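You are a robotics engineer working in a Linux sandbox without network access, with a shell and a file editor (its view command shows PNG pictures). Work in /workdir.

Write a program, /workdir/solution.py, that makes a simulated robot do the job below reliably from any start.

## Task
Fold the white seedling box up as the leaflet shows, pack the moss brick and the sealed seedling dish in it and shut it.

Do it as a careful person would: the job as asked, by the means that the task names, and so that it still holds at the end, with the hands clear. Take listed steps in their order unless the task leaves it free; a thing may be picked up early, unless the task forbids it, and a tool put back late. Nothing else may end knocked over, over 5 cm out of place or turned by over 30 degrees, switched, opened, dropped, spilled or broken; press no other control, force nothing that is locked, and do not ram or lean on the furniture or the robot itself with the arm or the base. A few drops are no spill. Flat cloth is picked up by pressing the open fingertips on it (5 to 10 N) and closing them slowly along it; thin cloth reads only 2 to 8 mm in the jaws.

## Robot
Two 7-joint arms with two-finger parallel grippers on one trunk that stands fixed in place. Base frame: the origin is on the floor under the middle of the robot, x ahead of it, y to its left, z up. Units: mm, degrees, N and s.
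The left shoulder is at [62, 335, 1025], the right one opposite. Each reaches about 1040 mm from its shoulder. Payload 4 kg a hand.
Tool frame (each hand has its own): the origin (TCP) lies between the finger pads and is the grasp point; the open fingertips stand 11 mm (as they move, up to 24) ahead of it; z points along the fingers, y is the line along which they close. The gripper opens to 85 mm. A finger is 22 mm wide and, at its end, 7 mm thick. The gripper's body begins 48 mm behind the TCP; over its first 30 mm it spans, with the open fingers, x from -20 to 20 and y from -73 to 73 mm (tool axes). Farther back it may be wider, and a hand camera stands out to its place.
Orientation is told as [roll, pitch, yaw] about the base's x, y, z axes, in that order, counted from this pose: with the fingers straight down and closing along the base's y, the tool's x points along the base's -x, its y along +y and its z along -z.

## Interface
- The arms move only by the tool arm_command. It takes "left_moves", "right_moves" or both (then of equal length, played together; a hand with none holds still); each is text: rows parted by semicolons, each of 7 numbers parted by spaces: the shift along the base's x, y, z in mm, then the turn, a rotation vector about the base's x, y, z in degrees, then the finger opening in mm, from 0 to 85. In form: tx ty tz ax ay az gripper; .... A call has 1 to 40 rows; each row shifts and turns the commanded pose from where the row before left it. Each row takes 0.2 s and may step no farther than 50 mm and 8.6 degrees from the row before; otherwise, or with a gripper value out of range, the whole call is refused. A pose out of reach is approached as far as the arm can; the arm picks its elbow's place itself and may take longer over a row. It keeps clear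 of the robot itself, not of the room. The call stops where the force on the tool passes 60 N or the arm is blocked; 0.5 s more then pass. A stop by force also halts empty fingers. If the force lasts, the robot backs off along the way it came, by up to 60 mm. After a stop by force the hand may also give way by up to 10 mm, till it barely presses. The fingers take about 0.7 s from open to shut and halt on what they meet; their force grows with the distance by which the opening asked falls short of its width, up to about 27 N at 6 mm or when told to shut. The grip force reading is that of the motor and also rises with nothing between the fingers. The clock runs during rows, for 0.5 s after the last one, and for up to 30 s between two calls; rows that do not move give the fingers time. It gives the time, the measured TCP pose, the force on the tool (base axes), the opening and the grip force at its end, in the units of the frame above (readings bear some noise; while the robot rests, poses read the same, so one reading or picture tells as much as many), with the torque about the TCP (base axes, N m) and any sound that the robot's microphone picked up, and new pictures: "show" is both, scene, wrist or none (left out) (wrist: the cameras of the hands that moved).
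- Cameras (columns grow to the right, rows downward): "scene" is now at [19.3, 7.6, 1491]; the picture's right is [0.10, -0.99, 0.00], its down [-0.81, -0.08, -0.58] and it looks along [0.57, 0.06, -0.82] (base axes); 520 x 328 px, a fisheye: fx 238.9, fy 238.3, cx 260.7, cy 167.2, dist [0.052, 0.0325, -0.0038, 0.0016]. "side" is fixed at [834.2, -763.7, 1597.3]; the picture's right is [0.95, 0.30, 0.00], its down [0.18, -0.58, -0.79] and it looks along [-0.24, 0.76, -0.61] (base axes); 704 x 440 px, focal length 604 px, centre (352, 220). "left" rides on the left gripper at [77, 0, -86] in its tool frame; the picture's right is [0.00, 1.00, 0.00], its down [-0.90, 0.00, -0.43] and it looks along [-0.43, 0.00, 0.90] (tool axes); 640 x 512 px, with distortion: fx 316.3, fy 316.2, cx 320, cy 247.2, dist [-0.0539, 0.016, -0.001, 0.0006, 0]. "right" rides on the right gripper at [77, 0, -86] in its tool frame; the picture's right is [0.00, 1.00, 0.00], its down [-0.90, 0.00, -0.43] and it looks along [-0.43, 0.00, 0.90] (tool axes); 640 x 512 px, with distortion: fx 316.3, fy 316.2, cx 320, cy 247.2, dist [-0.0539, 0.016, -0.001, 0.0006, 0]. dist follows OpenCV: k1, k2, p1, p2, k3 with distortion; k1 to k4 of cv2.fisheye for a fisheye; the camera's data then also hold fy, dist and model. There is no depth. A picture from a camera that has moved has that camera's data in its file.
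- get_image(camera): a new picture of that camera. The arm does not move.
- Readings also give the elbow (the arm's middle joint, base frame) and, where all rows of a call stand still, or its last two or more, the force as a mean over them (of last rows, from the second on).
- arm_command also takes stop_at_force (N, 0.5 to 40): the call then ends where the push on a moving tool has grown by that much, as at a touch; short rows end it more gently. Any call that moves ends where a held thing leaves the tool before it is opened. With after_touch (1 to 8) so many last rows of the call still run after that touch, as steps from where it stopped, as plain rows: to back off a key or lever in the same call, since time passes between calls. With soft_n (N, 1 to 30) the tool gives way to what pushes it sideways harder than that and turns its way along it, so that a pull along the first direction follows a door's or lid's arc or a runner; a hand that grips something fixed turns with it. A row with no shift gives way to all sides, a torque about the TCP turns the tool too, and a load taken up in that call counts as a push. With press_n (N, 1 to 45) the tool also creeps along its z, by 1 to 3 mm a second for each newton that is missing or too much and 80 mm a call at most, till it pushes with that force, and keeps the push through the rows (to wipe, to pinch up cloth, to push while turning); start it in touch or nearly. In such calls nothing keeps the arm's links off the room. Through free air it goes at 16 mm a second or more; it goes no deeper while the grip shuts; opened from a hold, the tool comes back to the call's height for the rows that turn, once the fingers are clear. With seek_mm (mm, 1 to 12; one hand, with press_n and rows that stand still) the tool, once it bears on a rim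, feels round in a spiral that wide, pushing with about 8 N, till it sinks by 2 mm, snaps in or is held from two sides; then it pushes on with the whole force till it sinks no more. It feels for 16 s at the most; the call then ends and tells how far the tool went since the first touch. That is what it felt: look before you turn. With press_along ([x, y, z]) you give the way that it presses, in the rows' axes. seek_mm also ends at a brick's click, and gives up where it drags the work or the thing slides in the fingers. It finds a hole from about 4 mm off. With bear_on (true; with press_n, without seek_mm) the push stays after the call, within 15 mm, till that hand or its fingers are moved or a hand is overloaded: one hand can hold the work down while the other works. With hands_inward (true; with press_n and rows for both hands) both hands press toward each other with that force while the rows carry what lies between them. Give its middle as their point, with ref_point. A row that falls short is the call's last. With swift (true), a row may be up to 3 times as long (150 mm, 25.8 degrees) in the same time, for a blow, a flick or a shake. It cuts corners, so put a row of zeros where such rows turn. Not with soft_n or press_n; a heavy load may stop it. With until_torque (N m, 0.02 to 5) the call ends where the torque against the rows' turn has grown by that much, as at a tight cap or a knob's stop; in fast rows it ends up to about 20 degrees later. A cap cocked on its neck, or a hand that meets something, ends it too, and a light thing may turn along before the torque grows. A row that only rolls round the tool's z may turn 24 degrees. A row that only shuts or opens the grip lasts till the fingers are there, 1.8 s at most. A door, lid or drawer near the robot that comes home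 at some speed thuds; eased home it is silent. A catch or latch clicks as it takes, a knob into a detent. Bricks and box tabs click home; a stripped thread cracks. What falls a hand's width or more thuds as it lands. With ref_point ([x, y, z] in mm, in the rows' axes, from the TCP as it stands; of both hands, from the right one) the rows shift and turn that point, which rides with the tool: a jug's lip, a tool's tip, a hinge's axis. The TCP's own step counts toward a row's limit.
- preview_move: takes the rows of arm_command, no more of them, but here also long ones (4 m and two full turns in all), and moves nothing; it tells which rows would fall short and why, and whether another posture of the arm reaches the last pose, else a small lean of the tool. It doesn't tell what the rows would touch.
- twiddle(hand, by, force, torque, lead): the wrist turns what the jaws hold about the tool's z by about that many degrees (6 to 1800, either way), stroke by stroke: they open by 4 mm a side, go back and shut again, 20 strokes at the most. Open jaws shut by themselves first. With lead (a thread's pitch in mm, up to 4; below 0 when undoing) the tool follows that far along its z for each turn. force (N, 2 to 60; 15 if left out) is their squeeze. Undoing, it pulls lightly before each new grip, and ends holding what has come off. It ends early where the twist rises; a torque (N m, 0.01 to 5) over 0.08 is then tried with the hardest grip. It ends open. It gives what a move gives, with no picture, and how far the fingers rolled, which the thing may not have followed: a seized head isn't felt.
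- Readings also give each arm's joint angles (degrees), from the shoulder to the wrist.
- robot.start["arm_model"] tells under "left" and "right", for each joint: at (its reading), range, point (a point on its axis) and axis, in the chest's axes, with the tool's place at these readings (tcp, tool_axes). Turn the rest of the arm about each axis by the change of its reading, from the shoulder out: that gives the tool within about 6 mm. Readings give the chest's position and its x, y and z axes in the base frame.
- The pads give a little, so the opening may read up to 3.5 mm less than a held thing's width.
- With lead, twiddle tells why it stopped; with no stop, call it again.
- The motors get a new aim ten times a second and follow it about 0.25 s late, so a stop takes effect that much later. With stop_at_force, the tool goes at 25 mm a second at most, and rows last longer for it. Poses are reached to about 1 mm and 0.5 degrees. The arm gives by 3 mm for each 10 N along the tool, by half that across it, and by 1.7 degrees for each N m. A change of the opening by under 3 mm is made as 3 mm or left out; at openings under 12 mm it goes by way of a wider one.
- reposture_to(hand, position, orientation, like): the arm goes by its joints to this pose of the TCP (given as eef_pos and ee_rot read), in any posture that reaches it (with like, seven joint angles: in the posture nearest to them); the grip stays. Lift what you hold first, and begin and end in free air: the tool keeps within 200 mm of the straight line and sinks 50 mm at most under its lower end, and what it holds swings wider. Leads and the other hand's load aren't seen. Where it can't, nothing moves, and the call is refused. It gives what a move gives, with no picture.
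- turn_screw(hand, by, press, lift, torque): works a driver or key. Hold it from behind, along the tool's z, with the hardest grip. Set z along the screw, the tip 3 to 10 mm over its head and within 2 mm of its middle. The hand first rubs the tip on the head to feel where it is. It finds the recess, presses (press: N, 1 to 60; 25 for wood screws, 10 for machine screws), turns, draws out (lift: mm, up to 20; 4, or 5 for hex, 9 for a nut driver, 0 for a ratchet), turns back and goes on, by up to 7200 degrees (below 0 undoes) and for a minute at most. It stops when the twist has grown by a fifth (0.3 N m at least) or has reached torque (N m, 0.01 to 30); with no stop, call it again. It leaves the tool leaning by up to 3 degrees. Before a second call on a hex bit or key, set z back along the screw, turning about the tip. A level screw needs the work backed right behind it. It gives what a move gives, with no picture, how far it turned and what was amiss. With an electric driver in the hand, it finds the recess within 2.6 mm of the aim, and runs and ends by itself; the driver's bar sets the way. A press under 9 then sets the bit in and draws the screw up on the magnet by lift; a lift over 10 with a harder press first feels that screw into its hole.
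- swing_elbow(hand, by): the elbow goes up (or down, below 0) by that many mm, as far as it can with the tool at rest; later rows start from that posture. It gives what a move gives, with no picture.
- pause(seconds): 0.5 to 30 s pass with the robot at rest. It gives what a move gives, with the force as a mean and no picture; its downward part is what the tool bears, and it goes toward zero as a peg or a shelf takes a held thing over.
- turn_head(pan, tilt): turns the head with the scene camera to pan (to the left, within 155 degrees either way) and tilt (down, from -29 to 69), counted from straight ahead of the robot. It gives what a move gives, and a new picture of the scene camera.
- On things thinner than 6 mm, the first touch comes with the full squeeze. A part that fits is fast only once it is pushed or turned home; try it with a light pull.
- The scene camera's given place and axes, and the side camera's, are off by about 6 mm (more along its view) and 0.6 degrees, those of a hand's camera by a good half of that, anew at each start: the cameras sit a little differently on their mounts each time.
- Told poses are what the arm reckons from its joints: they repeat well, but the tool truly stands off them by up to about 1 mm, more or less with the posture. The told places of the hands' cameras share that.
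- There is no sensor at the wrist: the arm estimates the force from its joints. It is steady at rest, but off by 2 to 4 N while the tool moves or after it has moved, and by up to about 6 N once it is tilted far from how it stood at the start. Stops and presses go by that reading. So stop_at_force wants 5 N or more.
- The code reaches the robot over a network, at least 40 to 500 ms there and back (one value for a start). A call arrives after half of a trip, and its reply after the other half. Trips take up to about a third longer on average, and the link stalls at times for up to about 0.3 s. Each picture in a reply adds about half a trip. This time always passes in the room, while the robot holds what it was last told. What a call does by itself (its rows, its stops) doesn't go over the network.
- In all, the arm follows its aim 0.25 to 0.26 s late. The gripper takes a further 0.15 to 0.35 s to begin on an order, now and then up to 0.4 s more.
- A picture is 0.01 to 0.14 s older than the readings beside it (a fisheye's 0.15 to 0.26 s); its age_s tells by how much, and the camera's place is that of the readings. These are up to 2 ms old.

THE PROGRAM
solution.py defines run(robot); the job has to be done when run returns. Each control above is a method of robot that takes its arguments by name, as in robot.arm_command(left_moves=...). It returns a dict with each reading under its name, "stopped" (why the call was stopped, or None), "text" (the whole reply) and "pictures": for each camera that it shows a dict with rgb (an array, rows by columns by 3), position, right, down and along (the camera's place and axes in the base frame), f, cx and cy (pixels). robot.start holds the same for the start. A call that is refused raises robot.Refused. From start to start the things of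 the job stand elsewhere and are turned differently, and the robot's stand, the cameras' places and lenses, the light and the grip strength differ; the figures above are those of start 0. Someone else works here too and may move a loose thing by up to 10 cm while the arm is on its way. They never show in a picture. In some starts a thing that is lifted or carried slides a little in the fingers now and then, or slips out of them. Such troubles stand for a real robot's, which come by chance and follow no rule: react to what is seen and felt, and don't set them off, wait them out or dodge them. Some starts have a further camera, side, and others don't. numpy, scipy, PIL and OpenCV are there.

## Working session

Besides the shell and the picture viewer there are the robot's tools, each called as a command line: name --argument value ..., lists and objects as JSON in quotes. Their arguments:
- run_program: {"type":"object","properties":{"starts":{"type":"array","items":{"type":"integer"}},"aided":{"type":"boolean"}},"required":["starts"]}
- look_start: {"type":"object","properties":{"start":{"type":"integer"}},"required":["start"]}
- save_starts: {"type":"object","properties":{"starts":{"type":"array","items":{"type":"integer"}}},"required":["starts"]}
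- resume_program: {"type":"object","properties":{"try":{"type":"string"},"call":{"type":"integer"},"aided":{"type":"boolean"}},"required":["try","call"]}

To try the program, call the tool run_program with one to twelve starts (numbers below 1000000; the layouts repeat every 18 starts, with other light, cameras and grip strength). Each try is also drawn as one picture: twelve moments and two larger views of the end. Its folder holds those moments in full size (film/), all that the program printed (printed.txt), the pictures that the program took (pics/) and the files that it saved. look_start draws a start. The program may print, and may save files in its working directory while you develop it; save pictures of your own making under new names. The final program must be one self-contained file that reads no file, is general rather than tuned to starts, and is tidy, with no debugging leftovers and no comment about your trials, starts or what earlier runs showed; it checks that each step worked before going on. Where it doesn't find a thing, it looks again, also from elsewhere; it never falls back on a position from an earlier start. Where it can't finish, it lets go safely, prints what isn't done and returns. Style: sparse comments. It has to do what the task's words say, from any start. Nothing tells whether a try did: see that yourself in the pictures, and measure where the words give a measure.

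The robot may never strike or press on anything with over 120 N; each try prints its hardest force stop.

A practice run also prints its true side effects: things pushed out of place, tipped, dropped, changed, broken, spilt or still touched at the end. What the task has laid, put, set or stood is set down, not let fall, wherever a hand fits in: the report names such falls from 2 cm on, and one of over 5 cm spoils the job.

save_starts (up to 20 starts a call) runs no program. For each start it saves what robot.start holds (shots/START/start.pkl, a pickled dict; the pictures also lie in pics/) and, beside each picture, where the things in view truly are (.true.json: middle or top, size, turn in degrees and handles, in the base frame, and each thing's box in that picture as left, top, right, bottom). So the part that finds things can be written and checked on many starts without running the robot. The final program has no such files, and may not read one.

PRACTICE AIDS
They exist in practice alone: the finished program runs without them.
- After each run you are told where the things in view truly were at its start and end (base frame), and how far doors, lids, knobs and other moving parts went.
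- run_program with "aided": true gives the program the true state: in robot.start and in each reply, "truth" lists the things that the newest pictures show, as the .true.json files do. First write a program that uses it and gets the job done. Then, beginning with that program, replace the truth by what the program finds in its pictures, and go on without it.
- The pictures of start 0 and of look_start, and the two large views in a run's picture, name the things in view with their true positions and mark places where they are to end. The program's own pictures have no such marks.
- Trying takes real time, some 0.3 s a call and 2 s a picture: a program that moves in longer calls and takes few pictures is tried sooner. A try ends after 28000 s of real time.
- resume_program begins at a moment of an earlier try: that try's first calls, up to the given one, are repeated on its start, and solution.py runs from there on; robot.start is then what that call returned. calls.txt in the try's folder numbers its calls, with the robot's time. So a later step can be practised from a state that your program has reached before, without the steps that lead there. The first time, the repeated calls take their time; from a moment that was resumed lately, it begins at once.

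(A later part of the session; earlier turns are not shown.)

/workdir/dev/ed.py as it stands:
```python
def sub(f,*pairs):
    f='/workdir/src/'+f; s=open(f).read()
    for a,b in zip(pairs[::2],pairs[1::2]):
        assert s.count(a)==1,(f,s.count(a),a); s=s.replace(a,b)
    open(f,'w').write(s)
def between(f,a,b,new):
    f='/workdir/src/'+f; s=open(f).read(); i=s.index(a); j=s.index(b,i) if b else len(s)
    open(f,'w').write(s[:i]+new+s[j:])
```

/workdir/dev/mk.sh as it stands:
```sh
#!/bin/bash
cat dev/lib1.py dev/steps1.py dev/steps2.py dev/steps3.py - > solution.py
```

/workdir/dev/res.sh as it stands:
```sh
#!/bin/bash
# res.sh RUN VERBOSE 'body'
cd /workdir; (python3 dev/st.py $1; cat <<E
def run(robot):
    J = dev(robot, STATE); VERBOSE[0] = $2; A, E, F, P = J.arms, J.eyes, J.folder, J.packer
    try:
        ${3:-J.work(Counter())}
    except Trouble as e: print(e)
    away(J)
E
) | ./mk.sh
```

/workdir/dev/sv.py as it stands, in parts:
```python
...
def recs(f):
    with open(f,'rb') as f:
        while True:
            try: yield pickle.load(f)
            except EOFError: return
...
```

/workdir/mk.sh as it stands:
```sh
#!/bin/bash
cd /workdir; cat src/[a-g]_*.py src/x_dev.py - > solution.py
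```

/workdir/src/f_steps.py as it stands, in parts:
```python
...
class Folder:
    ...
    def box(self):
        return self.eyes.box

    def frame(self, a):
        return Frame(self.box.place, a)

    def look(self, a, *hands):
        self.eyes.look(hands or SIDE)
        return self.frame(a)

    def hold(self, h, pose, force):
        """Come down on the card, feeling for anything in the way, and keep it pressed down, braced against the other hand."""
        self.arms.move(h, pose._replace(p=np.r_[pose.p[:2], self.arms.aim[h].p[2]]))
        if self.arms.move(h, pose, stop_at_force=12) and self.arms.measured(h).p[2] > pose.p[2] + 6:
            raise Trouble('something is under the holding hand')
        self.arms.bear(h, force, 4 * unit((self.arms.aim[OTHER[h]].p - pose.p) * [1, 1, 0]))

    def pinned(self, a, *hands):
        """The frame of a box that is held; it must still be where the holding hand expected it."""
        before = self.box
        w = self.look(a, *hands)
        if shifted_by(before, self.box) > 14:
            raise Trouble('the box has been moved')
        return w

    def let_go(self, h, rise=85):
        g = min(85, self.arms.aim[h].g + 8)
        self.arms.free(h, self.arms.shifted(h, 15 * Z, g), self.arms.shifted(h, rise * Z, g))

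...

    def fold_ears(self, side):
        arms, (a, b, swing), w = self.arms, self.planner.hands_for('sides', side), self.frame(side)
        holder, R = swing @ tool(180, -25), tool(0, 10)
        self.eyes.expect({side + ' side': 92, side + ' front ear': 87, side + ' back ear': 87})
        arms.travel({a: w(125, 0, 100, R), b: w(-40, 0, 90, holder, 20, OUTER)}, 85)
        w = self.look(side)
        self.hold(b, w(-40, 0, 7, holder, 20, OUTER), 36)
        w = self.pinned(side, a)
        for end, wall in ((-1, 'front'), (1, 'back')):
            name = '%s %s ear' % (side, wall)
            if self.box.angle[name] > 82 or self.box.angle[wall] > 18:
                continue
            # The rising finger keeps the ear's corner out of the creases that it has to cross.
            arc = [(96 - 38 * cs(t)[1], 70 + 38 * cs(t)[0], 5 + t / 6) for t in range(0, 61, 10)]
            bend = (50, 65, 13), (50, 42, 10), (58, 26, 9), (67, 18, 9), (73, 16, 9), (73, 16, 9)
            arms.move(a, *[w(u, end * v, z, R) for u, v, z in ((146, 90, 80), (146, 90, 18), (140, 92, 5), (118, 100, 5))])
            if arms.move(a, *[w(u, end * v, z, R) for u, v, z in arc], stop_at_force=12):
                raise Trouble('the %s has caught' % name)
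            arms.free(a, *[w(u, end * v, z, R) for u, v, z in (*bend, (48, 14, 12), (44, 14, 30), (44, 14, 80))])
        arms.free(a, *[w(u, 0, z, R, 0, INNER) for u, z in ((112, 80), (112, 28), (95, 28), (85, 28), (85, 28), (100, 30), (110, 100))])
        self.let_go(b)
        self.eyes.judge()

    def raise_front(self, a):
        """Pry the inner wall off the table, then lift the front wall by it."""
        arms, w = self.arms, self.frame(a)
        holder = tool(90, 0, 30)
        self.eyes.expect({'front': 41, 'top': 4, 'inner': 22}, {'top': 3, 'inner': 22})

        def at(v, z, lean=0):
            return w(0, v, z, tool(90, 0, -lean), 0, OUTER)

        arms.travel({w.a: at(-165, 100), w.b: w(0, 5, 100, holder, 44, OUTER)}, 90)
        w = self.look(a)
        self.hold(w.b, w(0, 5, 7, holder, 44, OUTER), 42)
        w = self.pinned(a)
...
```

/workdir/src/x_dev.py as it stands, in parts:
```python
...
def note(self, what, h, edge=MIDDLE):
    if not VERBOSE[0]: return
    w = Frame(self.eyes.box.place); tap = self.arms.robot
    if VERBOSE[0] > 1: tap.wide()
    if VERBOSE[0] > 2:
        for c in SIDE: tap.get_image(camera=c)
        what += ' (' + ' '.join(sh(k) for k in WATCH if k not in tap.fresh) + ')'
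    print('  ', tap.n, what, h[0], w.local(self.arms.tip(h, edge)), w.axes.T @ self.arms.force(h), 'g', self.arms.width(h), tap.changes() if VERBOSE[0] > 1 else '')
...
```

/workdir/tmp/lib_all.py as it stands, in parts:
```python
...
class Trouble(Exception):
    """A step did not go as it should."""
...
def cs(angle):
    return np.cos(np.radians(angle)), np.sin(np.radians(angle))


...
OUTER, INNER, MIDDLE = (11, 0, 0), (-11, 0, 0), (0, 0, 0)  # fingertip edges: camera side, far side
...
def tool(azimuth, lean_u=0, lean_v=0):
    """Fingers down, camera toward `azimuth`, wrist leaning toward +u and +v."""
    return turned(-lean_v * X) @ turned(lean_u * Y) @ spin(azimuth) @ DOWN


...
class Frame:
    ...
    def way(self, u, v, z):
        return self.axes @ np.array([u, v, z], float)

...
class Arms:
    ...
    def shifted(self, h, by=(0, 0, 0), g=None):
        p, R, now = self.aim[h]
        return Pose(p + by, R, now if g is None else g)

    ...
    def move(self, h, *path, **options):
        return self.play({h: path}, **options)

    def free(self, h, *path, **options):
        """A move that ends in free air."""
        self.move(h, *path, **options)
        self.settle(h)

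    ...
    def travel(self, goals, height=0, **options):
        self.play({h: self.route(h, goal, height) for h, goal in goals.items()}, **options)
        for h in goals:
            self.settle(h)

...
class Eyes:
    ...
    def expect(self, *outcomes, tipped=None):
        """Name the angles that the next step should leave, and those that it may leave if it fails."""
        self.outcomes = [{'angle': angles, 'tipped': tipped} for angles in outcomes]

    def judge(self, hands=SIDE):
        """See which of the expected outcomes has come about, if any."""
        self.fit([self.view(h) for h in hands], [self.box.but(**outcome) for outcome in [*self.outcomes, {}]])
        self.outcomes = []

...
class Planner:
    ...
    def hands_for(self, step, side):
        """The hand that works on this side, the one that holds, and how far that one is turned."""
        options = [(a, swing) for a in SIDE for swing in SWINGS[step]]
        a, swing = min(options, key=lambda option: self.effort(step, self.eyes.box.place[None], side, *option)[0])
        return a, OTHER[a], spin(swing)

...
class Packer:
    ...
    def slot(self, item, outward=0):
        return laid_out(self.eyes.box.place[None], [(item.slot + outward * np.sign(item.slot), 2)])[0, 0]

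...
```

```bash
cd /workdir; cat src/d_wbench.py src/x_dev.py; cat dev/st.py; ls runs | tail -5
```

```text
# ---------------------------------------------------------------- the table and what is on it

def item_contrasts(item, mean, u, v):
    """How far each part of the item's top differs, as it should, from its neighbour. 1 is clearly."""
    if item is BRICK:
        band = mean((np.abs(u) < 22) & (np.abs(v) < 24))
        for s in (-1, 1):
            beside = mean((np.abs(u) < 22) & (np.abs(s * v - 29) < 5))
            end = mean((np.abs(s * u - 30) < 7.5) & (np.abs(v) < 24))
            around = mean((np.abs(s * u - 36) < 13) & (np.abs(v) < 35) & ((s * u > 37.5) | (np.abs(v) > 24)))
            yield from ((band - beside) @ [3, 0, 0], (band - end) @ [3, 0, 0], (end - around) @ [0, 4, 1])
    else:
        r, sector = np.hypot(u, v), (np.degrees(np.arctan2(v, u)) // 45) % 8
        for k in range(8):
            change = mean((sector == k) & (r > 13) & (r < 25)) - mean((sector == k) & (r > 26) & (r < 36))
            yield change @ [5, 1.5, 0] + np.abs(change[..., 2])


def item_merits(view, item, grid, cell, yaws):
    """Mean and least contrast for each yaw and cell; nan where the view does not show it."""
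    shown = np.float32(view.shows(grid))[..., None]
    tint = np.log(sample(view.rgb, view.pixels(grid)) + 8) @ np.float32([[-1, 0, 0.3], [1, 1, 0.5], [0, -1, 0.2]])
    layers = np.dstack([tint * shown, shown])
    x, y = np.meshgrid(*[np.arange(-56, 57, cell)] * 2, indexing='ij')

    def mean(mask):
        sums = cv2.filter2D(layers, -1, np.float32(mask / mask.sum()), borderType=cv2.BORDER_CONSTANT)
        return np.where(sums[..., 3:] > 0.6, sums[..., :3] / np.maximum(sums[..., 3:], 0.6), np.nan)

    contrasts = np.array([list(item_contrasts(item, mean, c * x + s * y, c * y - s * x)) for c, s in map(cs, yaws)])
    contrasts = 1.5 * np.tanh(contrasts / 1.5)
    return contrasts.mean(1), contrasts.min(1)


def search_item(views, item, centre, reach, cell, yaws=range(0, 180, 12), floor=0, avoid=()):
    """Place, yaw and least contrast of what looks most like the item within `reach` of `centre`."""
    yaws = yaws if item is BRICK else [0]
    line = np.arange(-((reach + 56) // cell), (reach + 56) // cell + 1) * cell
    height = TABLE + floor + ITEM_HEIGHT - (0 if item is BRICK else 3)
    grid = np.dstack([*np.meshgrid(centre[0] + line, centre[1] + line, indexing='ij'), np.full((len(line),) * 2, height)])
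    merits = np.array([item_merits(view, item, grid, cell, yaws) for view in views])
    mean, least = np.nansum(merits, 0) / (np.isfinite(merits).sum(0) + 0.5 * (len(views) > 1) + 1e-6)
    away = np.linalg.norm(grid[..., :2] - centre[:2], axis=2)
    merit = np.where(away <= reach, mean + 0.5 * least - away / 2000, -np.inf)
    for spot in avoid:
        merit[:, np.linalg.norm(grid[..., :2] - spot[:2], axis=2) < 35] = -np.inf
    k, i, j = np.unravel_index(merit.argmax(), merit.shape)
    return np.array([*grid[i, j, :2], yaws[k]]), least[k, i, j]


def centre_dish(view, spot, floor):
    """Centre the dish by its rim, which shows even where its lid mirrors the light."""
    ring = np.c_[np.transpose(cs(np.arange(0, 360, 5))), np.zeros(72)]
    centres = np.r_[spot[:2], TABLE + floor + ITEM_HEIGHT - 1] + np.mgrid[-9:10, -9:10, 0:1].reshape(3, -1).T
    grey = np.log(blur(view.rgb.mean(2), 0.7) + 10)
    inner, outer = (sample(grey, view.pixels(centres[:, None] + r * ring)) for r in (25.6, 27))
    return np.r_[centres[np.tanh(np.abs(outer - inner) / 0.15).sum(1).argmax(), :2], 0]


def item_gap(xy, spots):
    """How far these points are from the nearest of the items."""
    gap = np.full(xy.shape[:-1], 999.0)
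    for item, spot in spots.items():
        local = np.abs((xy - spot[:2]) @ spin(spot[2])[:2, :2])
        core, radius = (np.array([item.length, item.width]) / 2 - 4, 4) if item is BRICK else (0, item.width / 2)
        gap = np.minimum(gap, np.linalg.norm(np.maximum(local - core, 0), axis=-1) - radius)
    return gap


def to_cells(xy):
    return (xy - MAP[0, 0, :2]) / CELL


def footprint(box):
    mask = np.zeros(MAP_X.shape, np.uint8)
    for panel, R, t in zip(PANELS.values(), *box.frames()):
        corners = np.array(panel.corners) @ R[:2, :2].T + t[:2]
        cv2.fillConvexPoly(mask, np.int32(to_cells(corners)[:, ::-1].round()), 1)
    return mask > 0


def best_run(values):
    """Start and end of the stretch with the greatest sum."""
    total = np.r_[0, np.cumsum(values)]
    end = (total - np.minimum.accumulate(total)).argmax()
    return total[:end + 1].argmin(), end


class Bench:
    """The table's edges and what stands on it. Its bare top is where views from different places agree."""

    def __init__(self, views, box, spots):
        shown = np.float32([view.shows(MAP) for view in views])
        logs = np.array([np.log(sample(blur(view.rgb, 1), view.pixels(MAP)) + 10) for view in views])
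        agreement, slopes = self.agreement(logs.mean(3), shown)
        card = ndimage.binary_dilation(footprint(box), iterations=2)
        grain = np.angle(np.sum(np.exp(4j * np.arctan2(slopes[..., 1], slopes[..., 0])) * (agreement > 0.5) * ~card), deg=True) / 4
        merit = np.where(card, 0.05, agreement - 0.3)
        _, self.normals, self.offsets = max((self.rectangle(merit, grain + turn) for turn in range(-8, 9, 2)), key=lambda found: found[0])
        outside = MAP[..., :2] @ self.normals.T - self.offsets
        bands = [(np.abs(outside[..., k] - 60) < 40) & (np.delete(outside, k, 2).max(2) < 0) & ~card for k in range(4)]
        brinks = self.normals[:, 0] < [0.3 if np.sum(agreement[band] - 0.14) <= 0 else -0.3 for band in bands]
        for k in np.flatnonzero(brinks):
            self.sharpen(k, logs, shown * ~card)
        outside = MAP[..., :2] @ self.normals.T - self.offsets
        bare = (agreement > 0.6) & (outside.max(2) < 0) & ~card
        tints = np.diff(logs, axis=3)
        odd = [np.linalg.norm(tint - np.median(tint[bare & (seen > 0)], 0), axis=2) > 0.12 for tint, seen in zip(tints, shown)]
        odd = ((odd * shown).sum(0) > 0.65 * shown.sum(0)) & (agreement < 0.7) & (outside.max(2) < -4)
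        raised = ndimage.binary_opening((agreement < 0.2) & (outside.max(2) < -20), np.ones((5, 5)))
        to_items = item_gap(MAP[..., :2], spots)
        things = ndimage.binary_opening((odd | raised) & ~card & (to_items > 22), np.ones((3, 3)))
        known = (outside[..., ~brinks] < 0).all(2) | (to_items < 35)
        self.room = np.float32(CELL * ndimage.distance_transform_edt(known & ~things))

    def sharpen(self, k, logs, shown):
        """Move one edge onto the line nearby at which all views change colour."""
        normal, along = self.normals[k].copy(), self.normals[(k + 1) % 4]
        ends = -self.offsets[(k + 3) % 4], self.offsets[(k + 1) % 4]
        centre = normal * self.offsets[k] + along * np.mean(ends)
        run = np.arange(ends[0], ends[1], CELL) - np.mean(ends)
        shifts, best = np.arange(-35, 36, 2), -np.inf
        for turn in np.arange(-4, 4.1, 0.5):
            n, t = spin(turn)[:2, :2] @ normal, spin(turn)[:2, :2] @ along
            cells = to_cells(centre + shifts[:, None, None] * n + run[:, None] * t)[..., ::-1]
            change = np.array([sample(log, cells + 0.7 * n[::-1]) - sample(log, cells - 0.7 * n[::-1]) for log in logs])
            weight = np.array([sample(seen, cells) for seen in shown])
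            merit = (np.minimum(np.linalg.norm(change, axis=3), 0.25) * weight).sum((0, 2)) / (weight.sum((0, 2)) + 1)
            if merit.max() > best:
                best, self.normals[k], self.offsets[k] = merit.max(), n, centre @ n + shifts[merit.argmax()]

    @staticmethod
    def agreement(greys, shown):
        slopes = np.array([np.dstack(np.gradient(blur(grey, 0.7) - blur(grey, 2))) for grey in greys])
        power = (slopes ** 2).sum(3)
        slopes *= (shown / np.sqrt(power + 0.3 * np.array([blur(p, 1.5) for p in power]) + 1e-8))[..., None]
        own = (slopes ** 2).sum((0, 3))
        shared = blur((slopes.sum(0) ** 2).sum(2) - own, 1.5)
        return shared / (blur(own * np.maximum(shown.sum(0) - 1, 0), 1.5) + 0.5), slopes.sum(0)

    @staticmethod
    def rectangle(merit, angle):
        """The most merit that a rectangle at this angle holds, and its normals and offsets."""
        axes = spin(angle)[:2, :2].T
        bins = np.round(MAP[..., :2] @ axes.T / CELL).astype(int).reshape(-1, 2)
        low = bins.min(0)
        turned_map = np.zeros(bins.max(0) - low + 1)
        np.add.at(turned_map, tuple((bins - low).T), merit.ravel())
        peak = np.unravel_index(blur(turned_map, 12).argmax(), turned_map.shape)
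        across = (max(0, peak[1] - 20), peak[1] + 20)
        for _ in range(3):
            along = best_run(turned_map[:, slice(*across)].sum(1))
            across = best_run(turned_map[slice(*along)].sum(0))
        start, end = (np.array([along, across]).T + low - 0.5) * CELL
        return turned_map[slice(*along), slice(*across)].sum(), np.vstack([axes, -axes]), np.r_[end, -start]

    def inset(self, xy):
        """How far these points are inside the table's edges."""
        return (self.offsets - xy @ self.normals.T).min(-1)

    def clearance(self, xy):
        """How far these points are from the other things on the table."""
        return sample(self.room, to_cells(xy)[..., ::-1])

# ---- dev only
import pickle
np.set_printoptions(precision=1, suppress=True, linewidth=200)
TN = {'back wall': 'back', 'front wall': 'front', 'inner wall': 'inner', 'wall top': 'top', 'lid flap': 'flap', 'left lid wing': 'left wing', 'right lid wing': 'right wing'}
def sh(k): return ''.join(x[0] for x in k.split()) if ' ' in k else k[:3].upper()
class Tap:
    """Wraps the robot: keeps truth and logs."""
    def __init__(s, robot):
        s._r, s.start, s.Refused = robot, robot.start, robot.Refused
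        s.T, s.was, s.log, s.n, s.fresh = {}, {}, [], 0, set()
        s.take(robot.start); s.aided = 'truth' in robot.start
    def take(s, r):
        for t in r.get('truth') or []:
            k = t['name'].replace('white seedling box', '').strip(); k = TN.get(k, k)
            s.T[k] = t; s.fresh.add(k)
    def __getattr__(s, name):
        f = getattr(s._r, name)
        def call(**kw):
            r = f(**kw); s.n += 1
            s.take(r)
            if r.get('stopped') and 'as much as' not in r['stopped']: print('  STOP', s.n, r['stopped'][:90])
            for l in r['text'].split('\n'):
                if 'short by' in l or any(x in l.lower() for x in ('sound', 'click', 'thud', 'heard')): print('  !!', s.n, l[:170])
            return r
        return call
    def state(s):
        T = s.T
        ang = {k: t['now'] for k, t in T.items() if 'now' in t}
        b = T['']; yaw = b['yaw']; tipped = b['tilt'] > 12
        if tipped:
            k, d = ('lid', 107.5) if 'lid' in s.fresh else ('back', 66.5)
            c = np.array(T[k]['pivot'], float) - spin(yaw) @ [0, d, 0]
        else: c = b['centre']
        return np.array([c[0], c[1], yaw], float), tipped, ang
    def changes(s):
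        pl, tp, ang = s.state()
        out = ' '.join('%s %.0f' % (sh(k), a) for k, a in sorted(ang.items()) if abs(a - s.was.get(k, 0)) > 1.9)
        s.was.update({k: a for k, a in ang.items() if abs(a - s.was.get(k, 0)) > 1.9})
        if np.abs(pl - s.was.get('pl', 0)).max() > 1.1: out = '@%.0f,%.0f,%.0f ' % tuple(pl) + out; s.was['pl'] = pl
        return out
    def wide(s):
        s.fresh = set()
        if getattr(s, 'has_side', True):
            try: return s.get_image(camera='side')
            except Exception: s.has_side = False
        s.get_image(camera='scene')
ITEMN = {BRICK: 'moss brick', DISH: 'sealed seedling dish'}
def enc(v): return dict(name=v.name, spheres=v.spheres, picture={**v.picture, 'rgb': cv2.imencode('.png', v.picture['rgb'])[1]})
def pack_box(b): return (b.place.copy(), dict(b.angle), b.tipped)
def dump(**rec):
    with open('looks2.pkl', 'ab') as f: pickle.dump(rec, f)
TRUST = [False]
class DevEyes(Eyes):
    """The real eyes, checked against the truth if there is one."""
    def view(s, name):
        if s.robot.n != getattr(s, 'last', -1): s.robot.fresh = set()
        v = super().view(name); s.last = s.robot.n
        return v
    def truth(s, need=()):
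        tap = s.robot
        if not tap.aided: return None
        if not tap.fresh >= {''} | set(need): tap.wide()
        pl, tp, ang = tap.state()
        return Box(pl, {k: ang.get(k, s.box.angle[k]) for k in HINGES}, tp)
    def fit(s, views, boxes, reach=14, upset=False):
        err = None; box = boxes[0]; ranges = [k for k in HINGES if np.ptp([b.angle[k] for b in boxes]) > 0]
        try: super().fit(views, boxes, reach, upset)
        except Trouble as e: err = e
        T = s.truth(ranges)
        dump(kind='fit', clock=s.arms.reply['clock'], n=s.robot.n, views=[enc(v) for v in views], mounts=s.mounts, prior=pack_box(box), boxes=[pack_box(b) for b in boxes], ranges=ranges, reach=reach, upset=upset, got=pack_box(s.box), true=T and pack_box(T), fresh=set(s.robot.fresh), err=err and str(err))
        if T:
            d = shifted_by(T, s.box); bad = {sh(k): (round(s.box.angle[k]), round(T.angle[k])) for k in HINGES if abs(s.box.angle[k] - T.angle[k]) > 9 and k in s.robot.fresh}
            if T.tipped != s.box.tipped: bad['tipped'] = T.tipped
            c = s.robot.changes() if VERBOSE[0] or ranges or reach > 14 else ''
            if err or d > 4.5 or bad or c: print(' ', s.robot.n, c, *(['| ERR', err] if err else []), *(['| off', s.box.place - T.place] if d > 4.5 else []), *(['|', bad] if bad else []))
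            if not TRUST[0]:
                if shifted_by(T, box) > 25 + 2 * (reach - 14) and err and reach < 35: raise err
                if err or d > 4.5 or bad: s.box = T
                return
        elif VERBOSE[0]: print('  ', s.robot.n, s.box.place, {sh(k): round(s.box.angle[k]) for k in ranges})
        if err: raise err
    def save(s):
        with open('state.pkl', 'wb') as f: pickle.dump(dict(mounts=s.mounts, bench=s.bench.__dict__, spots={i.name: v for i, v in s.spots.items()}), f)
    def survey(s):
        super().survey()
        T = s.truth(ITEMN.values()); s.save()
        if T: print('survey', s.box.place, s.box.place - T.place, *[s.spots[i][:2] - s.robot.T[k]['centre'][:2] for i, k in ITEMN.items()])
    def search(s, views, item, reach, cell):
        spot, contrast = super().search(views, item, reach, cell)
        t = s.robot.T.get(ITEMN[item])
        dump(kind='item', n=s.robot.n, views=[enc(v) for v in views], mounts=s.mounts, item=item.name, prior={i.name: v.copy() for i, v in s.spots.items()}, reach=reach, cell=cell, box=pack_box(s.box), true=t, got=spot)
        print('  ', s.robot.n, item.name, spot, '%.2f' % contrast, *(['off', spot[:2] - t['centre'][:2], '%.0f' % wrap(spot[2] - t['yaw'], 180), 'z %.0f' % (t['centre'][2] - TABLE)] if t else []))
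        return spot, contrast
VERBOSE = [0]; WATCH = ['front', 'top', 'inner', 'left front ear', 'right front ear', 'left side', 'right side']
def note(self, what, h, edge=MIDDLE):
    if not VERBOSE[0]: return
    w = Frame(self.eyes.box.place); tap = self.arms.robot
    if VERBOSE[0] > 1: tap.wide()
    if VERBOSE[0] > 2:
        for c in SIDE: tap.get_image(camera=c)
        what += ' (' + ' '.join(sh(k) for k in WATCH if k not in tap.fresh) + ')'
    print('  ', tap.n, what, h[0], w.local(self.arms.tip(h, edge)), w.axes.T @ self.arms.force(h), 'g', self.arms.width(h), tap.changes() if VERBOSE[0] > 1 else '')
Folder.note = Packer.note = note
Job.note = lambda s, step: print(s.arms.robot.n, step.action.__name__, step.argument[0] if isinstance(step.argument, str) else '')
def dev(robot, state=None, park=False):
    tap = Tap(robot); J = Job(tap)
    J.eyes.__class__ = DevEyes
    for h in SIDE:
        if J.arms.aim[h].g < 2: J.arms.aim[h] = J.arms.aim[h]._replace(g=0)
    if state:
        import base64, zlib
        S = pickle.loads(zlib.decompress(base64.b85decode(state)))
        E = J.eyes; E.mounts = S['mounts']; E.bench = Bench.__new__(Bench); E.bench.__dict__.update(S['bench']); E.bench.room = np.float32(E.bench.room)
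        past = [b for c, b in S['boxes'] if c <= robot.start['clock'] + 0.01]
        E.box = Box(*(past or [S["boxes"][0][1]])[-1])
        if park: J.withdraw()
        tap.wide(); E.box = E.truth()
        E.spots = {i: np.array([*tap.T[k]['centre'][:2], tap.T[k]['yaw']]) if k in tap.T else S['spots'][i.name] for i, k in ITEMN.items()}
        E.packed = {i for i in E.spots if J.packer.fits(i, E.spots[i])}
        E.save()
    return J
OFFSET = [0, 0, 0]; PAR = dict(end=141, dwell=[])
def away(J): J.arms.robot.turn_head(pan=150, tilt=-20)
import sys,pickle,zlib,base64,os,numpy as np
sys.path.insert(0,'/workdir/dev'); import sv
runs=sys.argv[1].split(',')
S=pickle.load(open(f'/workdir/runs/{runs[0]}/state.pkl','rb')); S['bench']['room']=np.uint8(S['bench']['room'].clip(0,120))
S['boxes']=[(r.get('clock',0),r['true'] or r['got']) for run in runs for r in sv.recs(f'/workdir/runs/{run}/looks2.pkl') if r['kind']=='fit']
print('STATE = %r'%base64.b85encode(zlib.compress(pickle.dumps(S))))
137_start37
138_start37
139_start37
140_start37
141_start37
```

```bash
cd /workdir; sed -n 55,100p runs/141_start37/calls.txt | cut -c1-260; cat runs/141_start37/printed.txt | cut -c1-200 | head -60
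```

```text
55 162.6 s arm_command
56 170.2 s pause
57 173.1 s arm_command
58 174.4 s arm_command
59 174.4 s get_image
60 174.6 s get_image
61 179.7 s arm_command
62 179.8 s get_image
63 179.9 s get_image
64 181.3 s arm_command
65 185.2 s arm_command
66 186.9 s arm_command
67 187.0 s get_image
68 189.5 s arm_command
69 193.3 s arm_command
70 196.7 s arm_command
71 199.6 s arm_command
72 202.2 s arm_command
73 203.8 s arm_command
74 205.4 s arm_command
75 211.3 s arm_command
76 212.4 s arm_command
77 213.6 s arm_command
78 217.8 s arm_command
79 221.1 s arm_command
80 221.2 s get_image
81 226.2 s arm_command
82 226.3 s get_image
83 233.0 s arm_command
84 236.4 s arm_command
85 236.5 s get_image
86 241.5 s arm_command
87 241.6 s get_image
88 248.2 s arm_command
89 266.5 s arm_command
90 270.7 s arm_command
91 270.8 s get_image
92 272.2 s arm_command
93 274.0 s arm_command
94 275.8 s arm_command
95 281.3 s arm_command
96 282.9 s arm_command
97 284.1 s arm_command
98 284.1 s get_image
99 292.0 s arm_command
100 292.0 s get_image
survey [603.1  85.8  77.3] [-0.9  0.8  0.3] [-3.  0.] [-3.  3.]
18 fold_side r
  34 @606,88,77 rbe -41 rfe -41 rs 94
44 fold_side l
  60 @544,133,-85 lbe -43 lfe -43 ls 94 rs 91
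60 fold_ears r
Setback: the right back ear has caught
  STOP 76 stopped in row 3 (left hand): the held thing left the tool; the commanded pose is now the 
  88 @568,130,-71 rbe -32 rfe 95 rs 95
  98  | {'rfe': (94, 55)}
98 fold_ears r
  101  | {'rfe': (95, 55)}
  105  | {'rfe': (95, 55)}
  112 @529,99,-85 rbe 87 rfe 55 rs 92 | {'rfe': (87, 55)}
112 fold_ears l
  115  | {'rfe': (88, 55)}
  119  | {'rfe': (88, 55)}
  129 @532,103,-85 lbe 86 lfe 87 ls 92 | {'rfe': (87, 55)}
129 raise_front r
  132  | {'rfe': (86, 55)}
  137  | {'rfe': (86, 55)}
  147 @534,103,-85 FRO 32 INN 25 rfe 62 rs 74 TOP 3 | {'rs': (93, 74), 'rfe': (86, 62)}
147 roll_front r
  150  | {'rs': (93, 74), 'rfe': (86, 62)}
  155  | {'rs': (93, 74), 'rfe': (87, 62)}
  !! 171 heard: click, click
  178 @531,102,-83 FRO 89 INN 86 lfe 90 rfe 90 rs 90 TOP 93
188 raise_back r
  202 @429,89,-74 BAC 34
202 fold_wing r
  218 rw 99
218 fold_wing l
  234 lw 99
234 fold_flap r
  250 @431,90,-74 FLA 45
250 set_tray_down r
265 pack 
   right 24.0 130.2357983989533 -20
   268 moss brick [794.5 -36.   30. ] 0.76 off [1.5 0. ] 1 z 8
   281 moss brick [414.  113.1 130. ] 0.66 off [1.  1.1] 0 z 11
281 pack 
   right 280.0 -49.07111238171541 0
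   284 seedling dish [ 667.5 -189.     0. ] 0.83 off [-1.5 -2. ] 65 z 8
   297 seedling dish [450.7  63.5   0. ] 0.32 off [-1.3  0.5] 34 z 11
297 shut_lid r
  323 @423,90,-48 BAC 87 FLA 86 lbe 89 LID 93 rbe 89
The box is folded, packed and shut.
```

```bash
cd /workdir; python3 - <<'E'
import sys; sys.path.insert(0,'dev')
from ed import *
sub('f_steps.py', """            if arms.move(a, *[w(u, end * v, z, R) for u, v, z in arc], stop_at_force=12):
                raise""", """            self.note('before arc', a)
            if arms.move(a, *[w(u, end * v, z, R) for u, v, z in arc], stop_at_force=12):
                self.note('caught ' + arms.reply['stopped'], a)
                raise""")
E
dev/res.sh 141_start37 2 "F.fold_ears('right')"
```

```text
(no output)
```

resume_program --try "runs/141_start37" --call 60 --aided true

```text
start 37: the program ran to its end; ended at 212 s after 21 calls; force stops 0; side effects: none; picture: runs/142_start37/film.png
truly, at the start (base frame, mm): white seedling box middle [604.0, 85.0, 741.0], turned 77.0 degrees; moss brick middle [793.0, -36.0, 748.0], turned -151.0 degrees; white seedling box inside top [602.0, 86.0, 743.0], turned 77.0 degrees; sealed seedling dish middle [669.0, -187.0, 748.0], turned -65.0 degrees; white seedling box right lid wing middle [457.0, 218.0, 741.0], turned to 0.0 degrees (shut 90.0, open 0.0); white seedling box right back ear middle [542.0, 209.0, 741.0], turned to 0.0 degrees (shut 90.0, open 0.0); white seedling box lid middle [438.0, 122.0, 741.0], turned to -0.0 degrees (shut 90.0, open 0.0); white seedling box back wall middle [518.0, 104.0, 741.0], turned to -0.0 degrees (shut 90.0, open 0.0); white seedling box right side middle [627.0, 190.0, 741.0], turned to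 0.0 degrees (shut 90.0, open 0.0); white seedling box lid flap middle [363.0, 139.0, 741.0], turned to 0.0 degrees (shut 90.0, open 0.0); white seedling box left lid wing middle [415.0, 28.0, 741.0], turned to 0.0 degrees (shut 90.0, open 0.0); white seedling box right front ear middle [714.0, 170.0, 741.0], turned to -0.0 degrees (shut 90.0, open 0.0); white seedling box left back ear middle [496.0, 0.0, 741.0], turned to 0.0 degrees (shut 90.0, open 0.0); white seedling box front wall middle [689.0, 66.0, 741.0], turned to -0.0 degrees (shut 90.0, open 0.0); white seedling box left side middle [580.0, -19.0, 741.0], turned to 0.0 degrees (shut 90.0, open 0.0); white seedling box wall top middle [712.0, 61.0, 741.0], turned to -0.0 degrees (shut 90.0, open 0.0)
truly, at the end (base frame, mm): white seedling box middle [546.0, 130.0, 741.0], turned -85.0 degrees; moss brick middle [793.0, -36.0, 748.0], turned -151.0 degrees; white seedling box inside top [548.0, 131.0, 743.0], turned -85.0 degrees; sealed seedling dish middle [669.0, -187.0, 748.0], turned -65.0 degrees; white seedling box left side middle [538.0, 215.0, 762.0], turned to 94.3 degrees (shut 90.0, open 0.0); white seedling box right side middle [554.0, 45.0, 762.0], turned to 92.2 degrees (shut 90.0, open 0.0); white seedling box left front ear middle [455.0, 225.0, 763.0], turned to -43.4 degrees (shut 90.0, open 0.0); white seedling box left back ear middle [617.0, 238.0, 763.0], turned to -43.4 degrees (shut 90.0, open 0.0); white seedling box front wall middle [459.0, 123.0, 742.0], turned to 0.2 degrees (shut 90.0, open 0.0); white seedling box right front ear middle [487.0, 65.0, 761.0], turned to 87.0 degrees (shut 90.0, open 0.0); white seedling box right back ear middle [616.0, 74.0, 761.0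], turned to 87.0 degrees (shut 90.0, open 0.0); white seedling box back wall middle [633.0, 138.0, 742.0], turned to 0.0 degrees (shut 90.0, open 0.0); white seedling box wall top middle [435.0, 121.0, 742.0], turned to 0.0 degrees (shut 90.0, open 0.0); white seedling box inner wall middle [412.0, 118.0, 742.0], turned to -0.0 degrees (shut 90.0, open 0.0); white seedling box lid middle [715.0, 146.0, 742.0], turned to -0.0 degrees (shut 90.0, open 0.0); white seedling box left lid wing middle [708.0, 243.0, 742.0], turned to 0.2 degrees (shut 90.0, open 0.0)
truly, parts that move: white seedling box right lid wing turns from 90 (shut) to 0 (open) degrees: 0 at the start, 0 to 0 on the way, 0 at the end; white seedling box right back ear turns from 90 (shut) to 0 (open) degrees: 0 at the start, -74.9 to 87 on the way, 87 at the end; white seedling box lid turns from 90 (shut) to 0 (open) degrees: -0 at the start, -0.3 to 0.1 on the way, -0 at the end; white seedling box back wall turns from 90 (shut) to 0 (open) degrees: -0 at the start, -0.2 to 0.3 on the way, 0 at the end; white seedling box right side turns from 90 (shut) to 0 (open) degrees: 0 at the start, 0 to 159.5 on the way, 92.2 at the end; white seedling box lid flap turns from 90 (shut) to 0 (open) degrees: 0 at the start, 0 to 0 on the way, 0 at the end; white seedling box left lid wing turns from 90 (shut) to 0 (open) degrees: 0 at the start, 0 to 0.2 on the way, 0.2 at the end; white seedling box right front ear turns from 90 (shut) to 0 (open) degrees: -0 at the start, -74.9 to 87.4 on the way, 87 at the end
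  4 @544,133,-85 lbe -43 lfe -43 ls 94 rbe -41 rfe -41 rs 91
   10 before arc r [ 118.9 -100.6    4.3] [1.3 0.4 1.7] g 0.0 rfe -24
   14 before arc r [118.7  99.1   4.4] [ 0.9 -0.3  1.2] g 0.0 @546,131,-85 rbe -24 rfe 87 rs 82
  20 rbe 87 rs 92
```

```bash
cd /workdir; dev/res.sh 141_start37 2 "print(robot.start['text'][:600]); F.note('x','right'); F.note('x','left'); [A.robot.get_image(camera=c) for c in ('right','left')]; F.note('x','right')"
```

```text
(no output)
```

resume_program --try "runs/141_start37" --call 72 --aided true

```text
start 37: the program ran to its end; ended at 206 s after 7 calls; force stops 0; side effects: seedling box is still touched; seedling box right side is still touched; seedling box right back ear is still touched; picture: runs/143_start37/film.png
truly, at the start (base frame, mm): white seedling box middle [604.0, 85.0, 741.0], turned 77.0 degrees; moss brick middle [793.0, -36.0, 748.0], turned -151.0 degrees; white seedling box inside top [602.0, 86.0, 743.0], turned 77.0 degrees; sealed seedling dish middle [669.0, -187.0, 748.0], turned -65.0 degrees; white seedling box right lid wing middle [457.0, 218.0, 741.0], turned to 0.0 degrees (shut 90.0, open 0.0); white seedling box right back ear middle [542.0, 209.0, 741.0], turned to 0.0 degrees (shut 90.0, open 0.0); white seedling box lid middle [438.0, 122.0, 741.0], turned to -0.0 degrees (shut 90.0, open 0.0); white seedling box back wall middle [518.0, 104.0, 741.0], turned to -0.0 degrees (shut 90.0, open 0.0); white seedling box right side middle [627.0, 190.0, 741.0], turned to 0.0 degrees (shut 90.0, open 0.0); white seedling box lid flap middle [363.0, 139.0, 741.0], turned to 0.0 degrees (shut 90.0, open 0.0); white seedling box left lid wing middle [415.0, 28.0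, 741.0], turned to 0.0 degrees (shut 90.0, open 0.0); white seedling box right front ear middle [714.0, 170.0, 741.0], turned to -0.0 degrees (shut 90.0, open 0.0); white seedling box left back ear middle [496.0, 0.0, 741.0], turned to 0.0 degrees (shut 90.0, open 0.0); white seedling box front wall middle [689.0, 66.0, 741.0], turned to -0.0 degrees (shut 90.0, open 0.0); white seedling box left side middle [580.0, -19.0, 741.0], turned to 0.0 degrees (shut 90.0, open 0.0); white seedling box wall top middle [712.0, 61.0, 741.0], turned to -0.0 degrees (shut 90.0, open 0.0)
truly, at the end (base frame, mm): white seedling box middle [572.0, 128.0, 741.0], turned -71.0 degrees; moss brick middle [793.0, -36.0, 748.0], turned -151.0 degrees; sealed seedling dish middle [669.0, -187.0, 748.0], turned -65.0 degrees; white seedling box right back ear middle [682.0, 63.0, 763.0], turned to -31.2 degrees (shut 90.0, open 0.0); white seedling box left side middle [545.0, 208.0, 762.0], turned to 94.1 degrees (shut 90.0, open 0.0); white seedling box right side middle [599.0, 48.0, 762.0], turned to 95.0 degrees (shut 90.0, open 0.0); white seedling box front wall middle [489.0, 100.0, 742.0], turned to 0.2 degrees (shut 90.0, open 0.0); white seedling box left front ear middle [462.0, 199.0, 763.0], turned to -43.2 degrees (shut 90.0, open 0.0); white seedling box left back ear middle [616.0, 249.0, 763.0], turned to -43.3 degrees (shut 90.0, open 0.0); white seedling box back wall middle [655.0, 156.0, 742.0], turned to 0.5 degrees (shut 90.0, open 0.0); white seedling box right front ear middle [533.0, 52.0, 760.0], turned to 94.6 degrees (shut 90.0, open 0.0); white seedling box wall top middle [467.0, 92.0, 742.0], turned to 0.0 degrees (shut 90.0, open 0.0); white seedling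 box right lid wing middle [766.0, 91.0, 742.0], turned to 0.0 degrees (shut 90.0, open 0.0); white seedling box inner wall middle [444.0, 85.0, 742.0], turned to -0.0 degrees (shut 90.0, open 0.0); white seedling box lid middle [732.0, 182.0, 742.0], turned to -0.5 degrees (shut 90.0, open 0.0); white seedling box left lid wing middle [704.0, 275.0, 742.0], turned to 0.2 degrees (shut 90.0, open 0.0)
truly, parts that move: white seedling box right lid wing turns from 90 (shut) to 0 (open) degrees: 0 at the start, 0 to 0 on the way, 0 at the end; white seedling box right back ear turns from 90 (shut) to 0 (open) degrees: 0 at the start, -41.3 to 0 on the way, -31.2 at the end; white seedling box lid turns from 90 (shut) to 0 (open) degrees: -0 at the start, -0.6 to -0 on the way, -0.5 at the end; white seedling box back wall turns from 90 (shut) to 0 (open) degrees: -0 at the start, -0 to 0.5 on the way, 0.5 at the end; white seedling box right side turns from 90 (shut) to 0 (open) degrees: 0 at the start, 0 to 95 on the way, 95 at the end; white seedling box lid flap turns from 90 (shut) to 0 (open) degrees: 0 at the start, 0 to 0 on the way, 0 at the end; white seedling box left lid wing turns from 90 (shut) to 0 (open) degrees: 0 at the start, 0 to 0.2 on the way, 0.2 at the end; white seedling box right front ear turns from 90 (shut) to 0 (open) degrees: -0 at the start, -41.3 to 94.6 on the way, 94.6 at the end
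clock: 202.2
left_eef_pos: [552.6, 165.7, 767.6]
left_ee_rot: [2.8, -25.5, -86.2]
left_ft_force: [5.0, -0.8, 38.4]
left_still pressing with: 36
left_moment: [-0.11, -0.38, 0.14]
left_grip_width: 22.8
left_gripper_force: 6.4
left_joint angles: [-18.2, 53.1, -35.2, 100.8, 5.9, 25.5, -102.8]
left_elbow: [376.0, 441.1, 1279.9]
right_eef_pos: [660.4, 49.2, 772.2]
right_ee_rot: [-0.3, -9.4, 94.6]
right_ft_force: [0.2, -1.1, 0.7]
right_moment: [-0.29, 0.05, 0.16]
right_grip_width: 0.0
right_gripper_force: 22.6
right_joint angles: [20.7, 70.7, -27.4, 40.5, 18.8, 67.6, -121.7]
right_elbow: [433.0, -195
   2 x r [99.5 59.   8.3] [ 1.1 -0.2  0.7] g 0.0 @572,128,-71 lbe -43 lfe -43 ls 94 rbe -32 rfe 95 rs 95
   3 x l [-31.6  -7.7   5.8] [ 2.4  4.5 38.4] g 22.8 
   6 x r [99.5 59.   8.3] [ 1.1 -0.2  0.7] g 0.0
```

```bash
cd /workdir; dev/res.sh 141_start37 2 "print(robot.start['stopped']); F.note('x','right'); F.note('x','left'); [A.robot.get_image(camera=c) for c in ('right','left')]"; python3 - <<'E'
import sys; sys.path.insert(0,'dev'); import sv, numpy as np
for r in sv.recs('/workdir/runs/141_start37/looks2.pkl'):
    if r['kind']=='fit' and 55<r['n']<70: print(r['n'], np.round(r['got'][0],1), np.round(r['true'][0],1), {k:round(v) for k,v in r['got'][1].items() if 'right' in k})
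E
```

```text
60 [543.9 133.  -85.1] [544. 133. -85.] {'right side': 90, 'right front ear': -41, 'right back ear': -41, 'right wing': 0}
63 [544.2 132.1 -85.1] [544. 133. -85.] {'right side': 91, 'right front ear': -41, 'right back ear': -41, 'right wing': 0}
67 [544.2 131.9 -85. ] [544. 133. -85.] {'right side': 91, 'right front ear': -40, 'right back ear': -41, 'right wing': 0}
```

resume_program --try "runs/141_start37" --call 69 --aided true

```text
start 37: the program ran to its end; ended at 197 s after 6 calls; force stops 0; side effects: seedling box is still touched; seedling box right front ear is still touched; picture: runs/144_start37/film.png
truly, at the start (base frame, mm): white seedling box middle [604.0, 85.0, 741.0], turned 77.0 degrees; moss brick middle [793.0, -36.0, 748.0], turned -151.0 degrees; white seedling box inside top [602.0, 86.0, 743.0], turned 77.0 degrees; sealed seedling dish middle [669.0, -187.0, 748.0], turned -65.0 degrees; white seedling box right lid wing middle [457.0, 218.0, 741.0], turned to 0.0 degrees (shut 90.0, open 0.0); white seedling box right back ear middle [542.0, 209.0, 741.0], turned to 0.0 degrees (shut 90.0, open 0.0); white seedling box lid middle [438.0, 122.0, 741.0], turned to -0.0 degrees (shut 90.0, open 0.0); white seedling box back wall middle [518.0, 104.0, 741.0], turned to -0.0 degrees (shut 90.0, open 0.0); white seedling box right side middle [627.0, 190.0, 741.0], turned to 0.0 degrees (shut 90.0, open 0.0); white seedling box lid flap middle [363.0, 139.0, 741.0], turned to 0.0 degrees (shut 90.0, open 0.0); white seedling box left lid wing middle [415.0, 28.0, 741.0], turned to 0.0 degrees (shut 90.0, open 0.0); white seedling box right front ear middle [714.0, 170.0, 741.0], turned to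 -0.0 degrees (shut 90.0, open 0.0); white seedling box left back ear middle [496.0, 0.0, 741.0], turned to 0.0 degrees (shut 90.0, open 0.0); white seedling box front wall middle [689.0, 66.0, 741.0], turned to -0.0 degrees (shut 90.0, open 0.0); white seedling box left side middle [580.0, -19.0, 741.0], turned to 0.0 degrees (shut 90.0, open 0.0); white seedling box wall top middle [712.0, 61.0, 741.0], turned to -0.0 degrees (shut 90.0, open 0.0)
truly, at the end (base frame, mm): white seedling box middle [545.0, 132.0, 741.0], turned -85.0 degrees; moss brick middle [793.0, -36.0, 748.0], turned -151.0 degrees; white seedling box inside top [547.0, 132.0, 743.0], turned -85.0 degrees; sealed seedling dish middle [669.0, -187.0, 748.0], turned -65.0 degrees; white seedling box right front ear middle [477.0, 63.0, 761.0], turned to 64.9 degrees (shut 90.0, open 0.0); white seedling box left side middle [538.0, 216.0, 762.0], turned to 94.3 degrees (shut 90.0, open 0.0); white seedling box front wall middle [458.0, 124.0, 742.0], turned to 0.2 degrees (shut 90.0, open 0.0); white seedling box wall top middle [434.0, 122.0, 742.0], turned to 0.0 degrees (shut 90.0, open 0.0); white seedling box inner wall middle [411.0, 120.0, 742.0], turned to -0.0 degrees (shut 90.0, open 0.0); white seedling box right side middle [552.0, 46.0, 762.0], turned to 91.8 degrees (shut 90.0, open 0.0); white seedling box back wall middle [632.0, 139.0, 741.0], turned to 0.2 degrees (shut 90.0, open 0.0); white seedling box left back ear middle [616.0, 239.0, 763.0], turned to -43.4 degrees (shut 90.0, open 0.0); white seedling box left front ear middle [454.0, 227.0, 763.0], turned to -43.4 degrees (shut 90.0, open 0.0); white seedling box right back ear middle [634.0, 38.0, 762.0], turned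 to -41.3 degrees (shut 90.0, open 0.0); white seedling box lid middle [714.0, 146.0, 742.0], turned to -0.0 degrees (shut 90.0, open 0.0); white seedling box left lid wing middle [708.0, 243.0, 742.0], turned to 0.2 degrees (shut 90.0, open 0.0)
truly, parts that move: white seedling box right lid wing turns from 90 (shut) to 0 (open) degrees: 0 at the start, 0 to 0 on the way, 0 at the end; white seedling box right back ear turns from 90 (shut) to 0 (open) degrees: 0 at the start, -41.3 to 0 on the way, -41.3 at the end; white seedling box lid turns from 90 (shut) to 0 (open) degrees: -0 at the start, -0 to -0 on the way, -0 at the end; white seedling box back wall turns from 90 (shut) to 0 (open) degrees: -0 at the start, -0 to 0.2 on the way, 0.2 at the end; white seedling box right side turns from 90 (shut) to 0 (open) degrees: 0 at the start, 0 to 91.8 on the way, 91.8 at the end; white seedling box lid flap turns from 90 (shut) to 0 (open) degrees: 0 at the start, 0 to 0 on the way, 0 at the end; white seedling box left lid wing turns from 90 (shut) to 0 (open) degrees: 0 at the start, 0 to 0.2 on the way, 0.2 at the end; white seedling box right front ear turns from 90 (shut) to 0 (open) degrees: -0 at the start, -41.3 to 65.2 on the way, 64.9 at the end
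None
   2 x r [ 63.8 -89.   15.1] [ 0.4 -1.8  1.1] g 0.0 @545,132,-85 lbe -43 lfe -43 ls 94 rbe -41 rfe 65 rs 92
   3 x l [-29.8   0.4   6.2] [-9.5 -7.4 36. ] g 22.0
```

```bash
cd /workdir; python3 - <<'E'
import sys; sys.path.insert(0,'dev')
from ed import *
s=open('src/f_steps.py').read()
i=s.index("    def fold_ears(self, side):"); j=s.index("    def raise_front")
new='''    def fold_ears(self, side):
        """The back ear goes first: bending it leans the side out, which lifts the front ear clear of the slot."""
        arms, (a, b, swing), w = self.arms, self.planner.hands_for('sides', side), self.frame(side)
        holder, R = swing @ tool(180, -25), tool(0, 10)
        self.eyes.expect({side + ' side': 92, side + ' front ear': 87, side + ' back ear': 87})
        arms.travel({a: w(125, 0, 100, R), b: w(-40, 0, 90, holder, 20, OUTER)}, 85)
        w = self.look(side)
        self.hold(b, w(-40, 0, 7, holder, 20, OUTER), 36)
        w = self.pinned(side, a)

        def sweep(end):
            def along(*points):
                return [w(u, end * v, z, R) for u, v, z in points]

            # The rising finger keeps the ear's corner out of the creases that it has to cross.
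            arc = [(96 - 38 * cs(t)[1], 70 + 38 * cs(t)[0], 5 + t / 7) for t in range(0, 61, 10)]
            arms.move(a, *along((146, 90, 80), (146, 90, 18), (140, 92, 5), (118, 100, 5)))
            self.note('before arc', a)
            if arms.move(a, *along(*arc, (52, 84, 16), (47, 78, 19), (47, 64, 24)), stop_at_force=13):
                self.note('caught', a)
                arms.free(a, arms.shifted(a, w.way(3, 5 * end, 0)), arms.shifted(a, w.way(3, 5 * end, 70)))
                return False
            self.note('after arc', a)
            arms.free(a, *along((50, 42, 12), (58, 26, 9), (67, 18, 9), (73, 16, 9), (73, 16, 9), (48, 14, 12), (44, 14, 30), (44, 14, 80)))
            return True

        angle = self.box.angle
        ends = [1] * int(angle['back'] < 18) + [-1] * int(angle['front'] < 18 and angle[side + ' front ear'] < 82)
        if not any(all(map(sweep, ends)) for _ in range(3)):
            raise Trouble('an ear has caught')
        arms.free(a, *[w(u, 0, z, R, 0, INNER) for u, z in ((112, 80), (112, 28), (95, 28), (85, 28), (85, 28), (100, 30), (110, 100))])
        self.let_go(b)
        self.eyes.judge()

'''
open('src/f_steps.py','w').write(s[:i]+new+s[j:])
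E
dev/res.sh 141_start37 2 "F.fold_ears('right'); F.fold_ears('left')"
```

```text
(no output)
```

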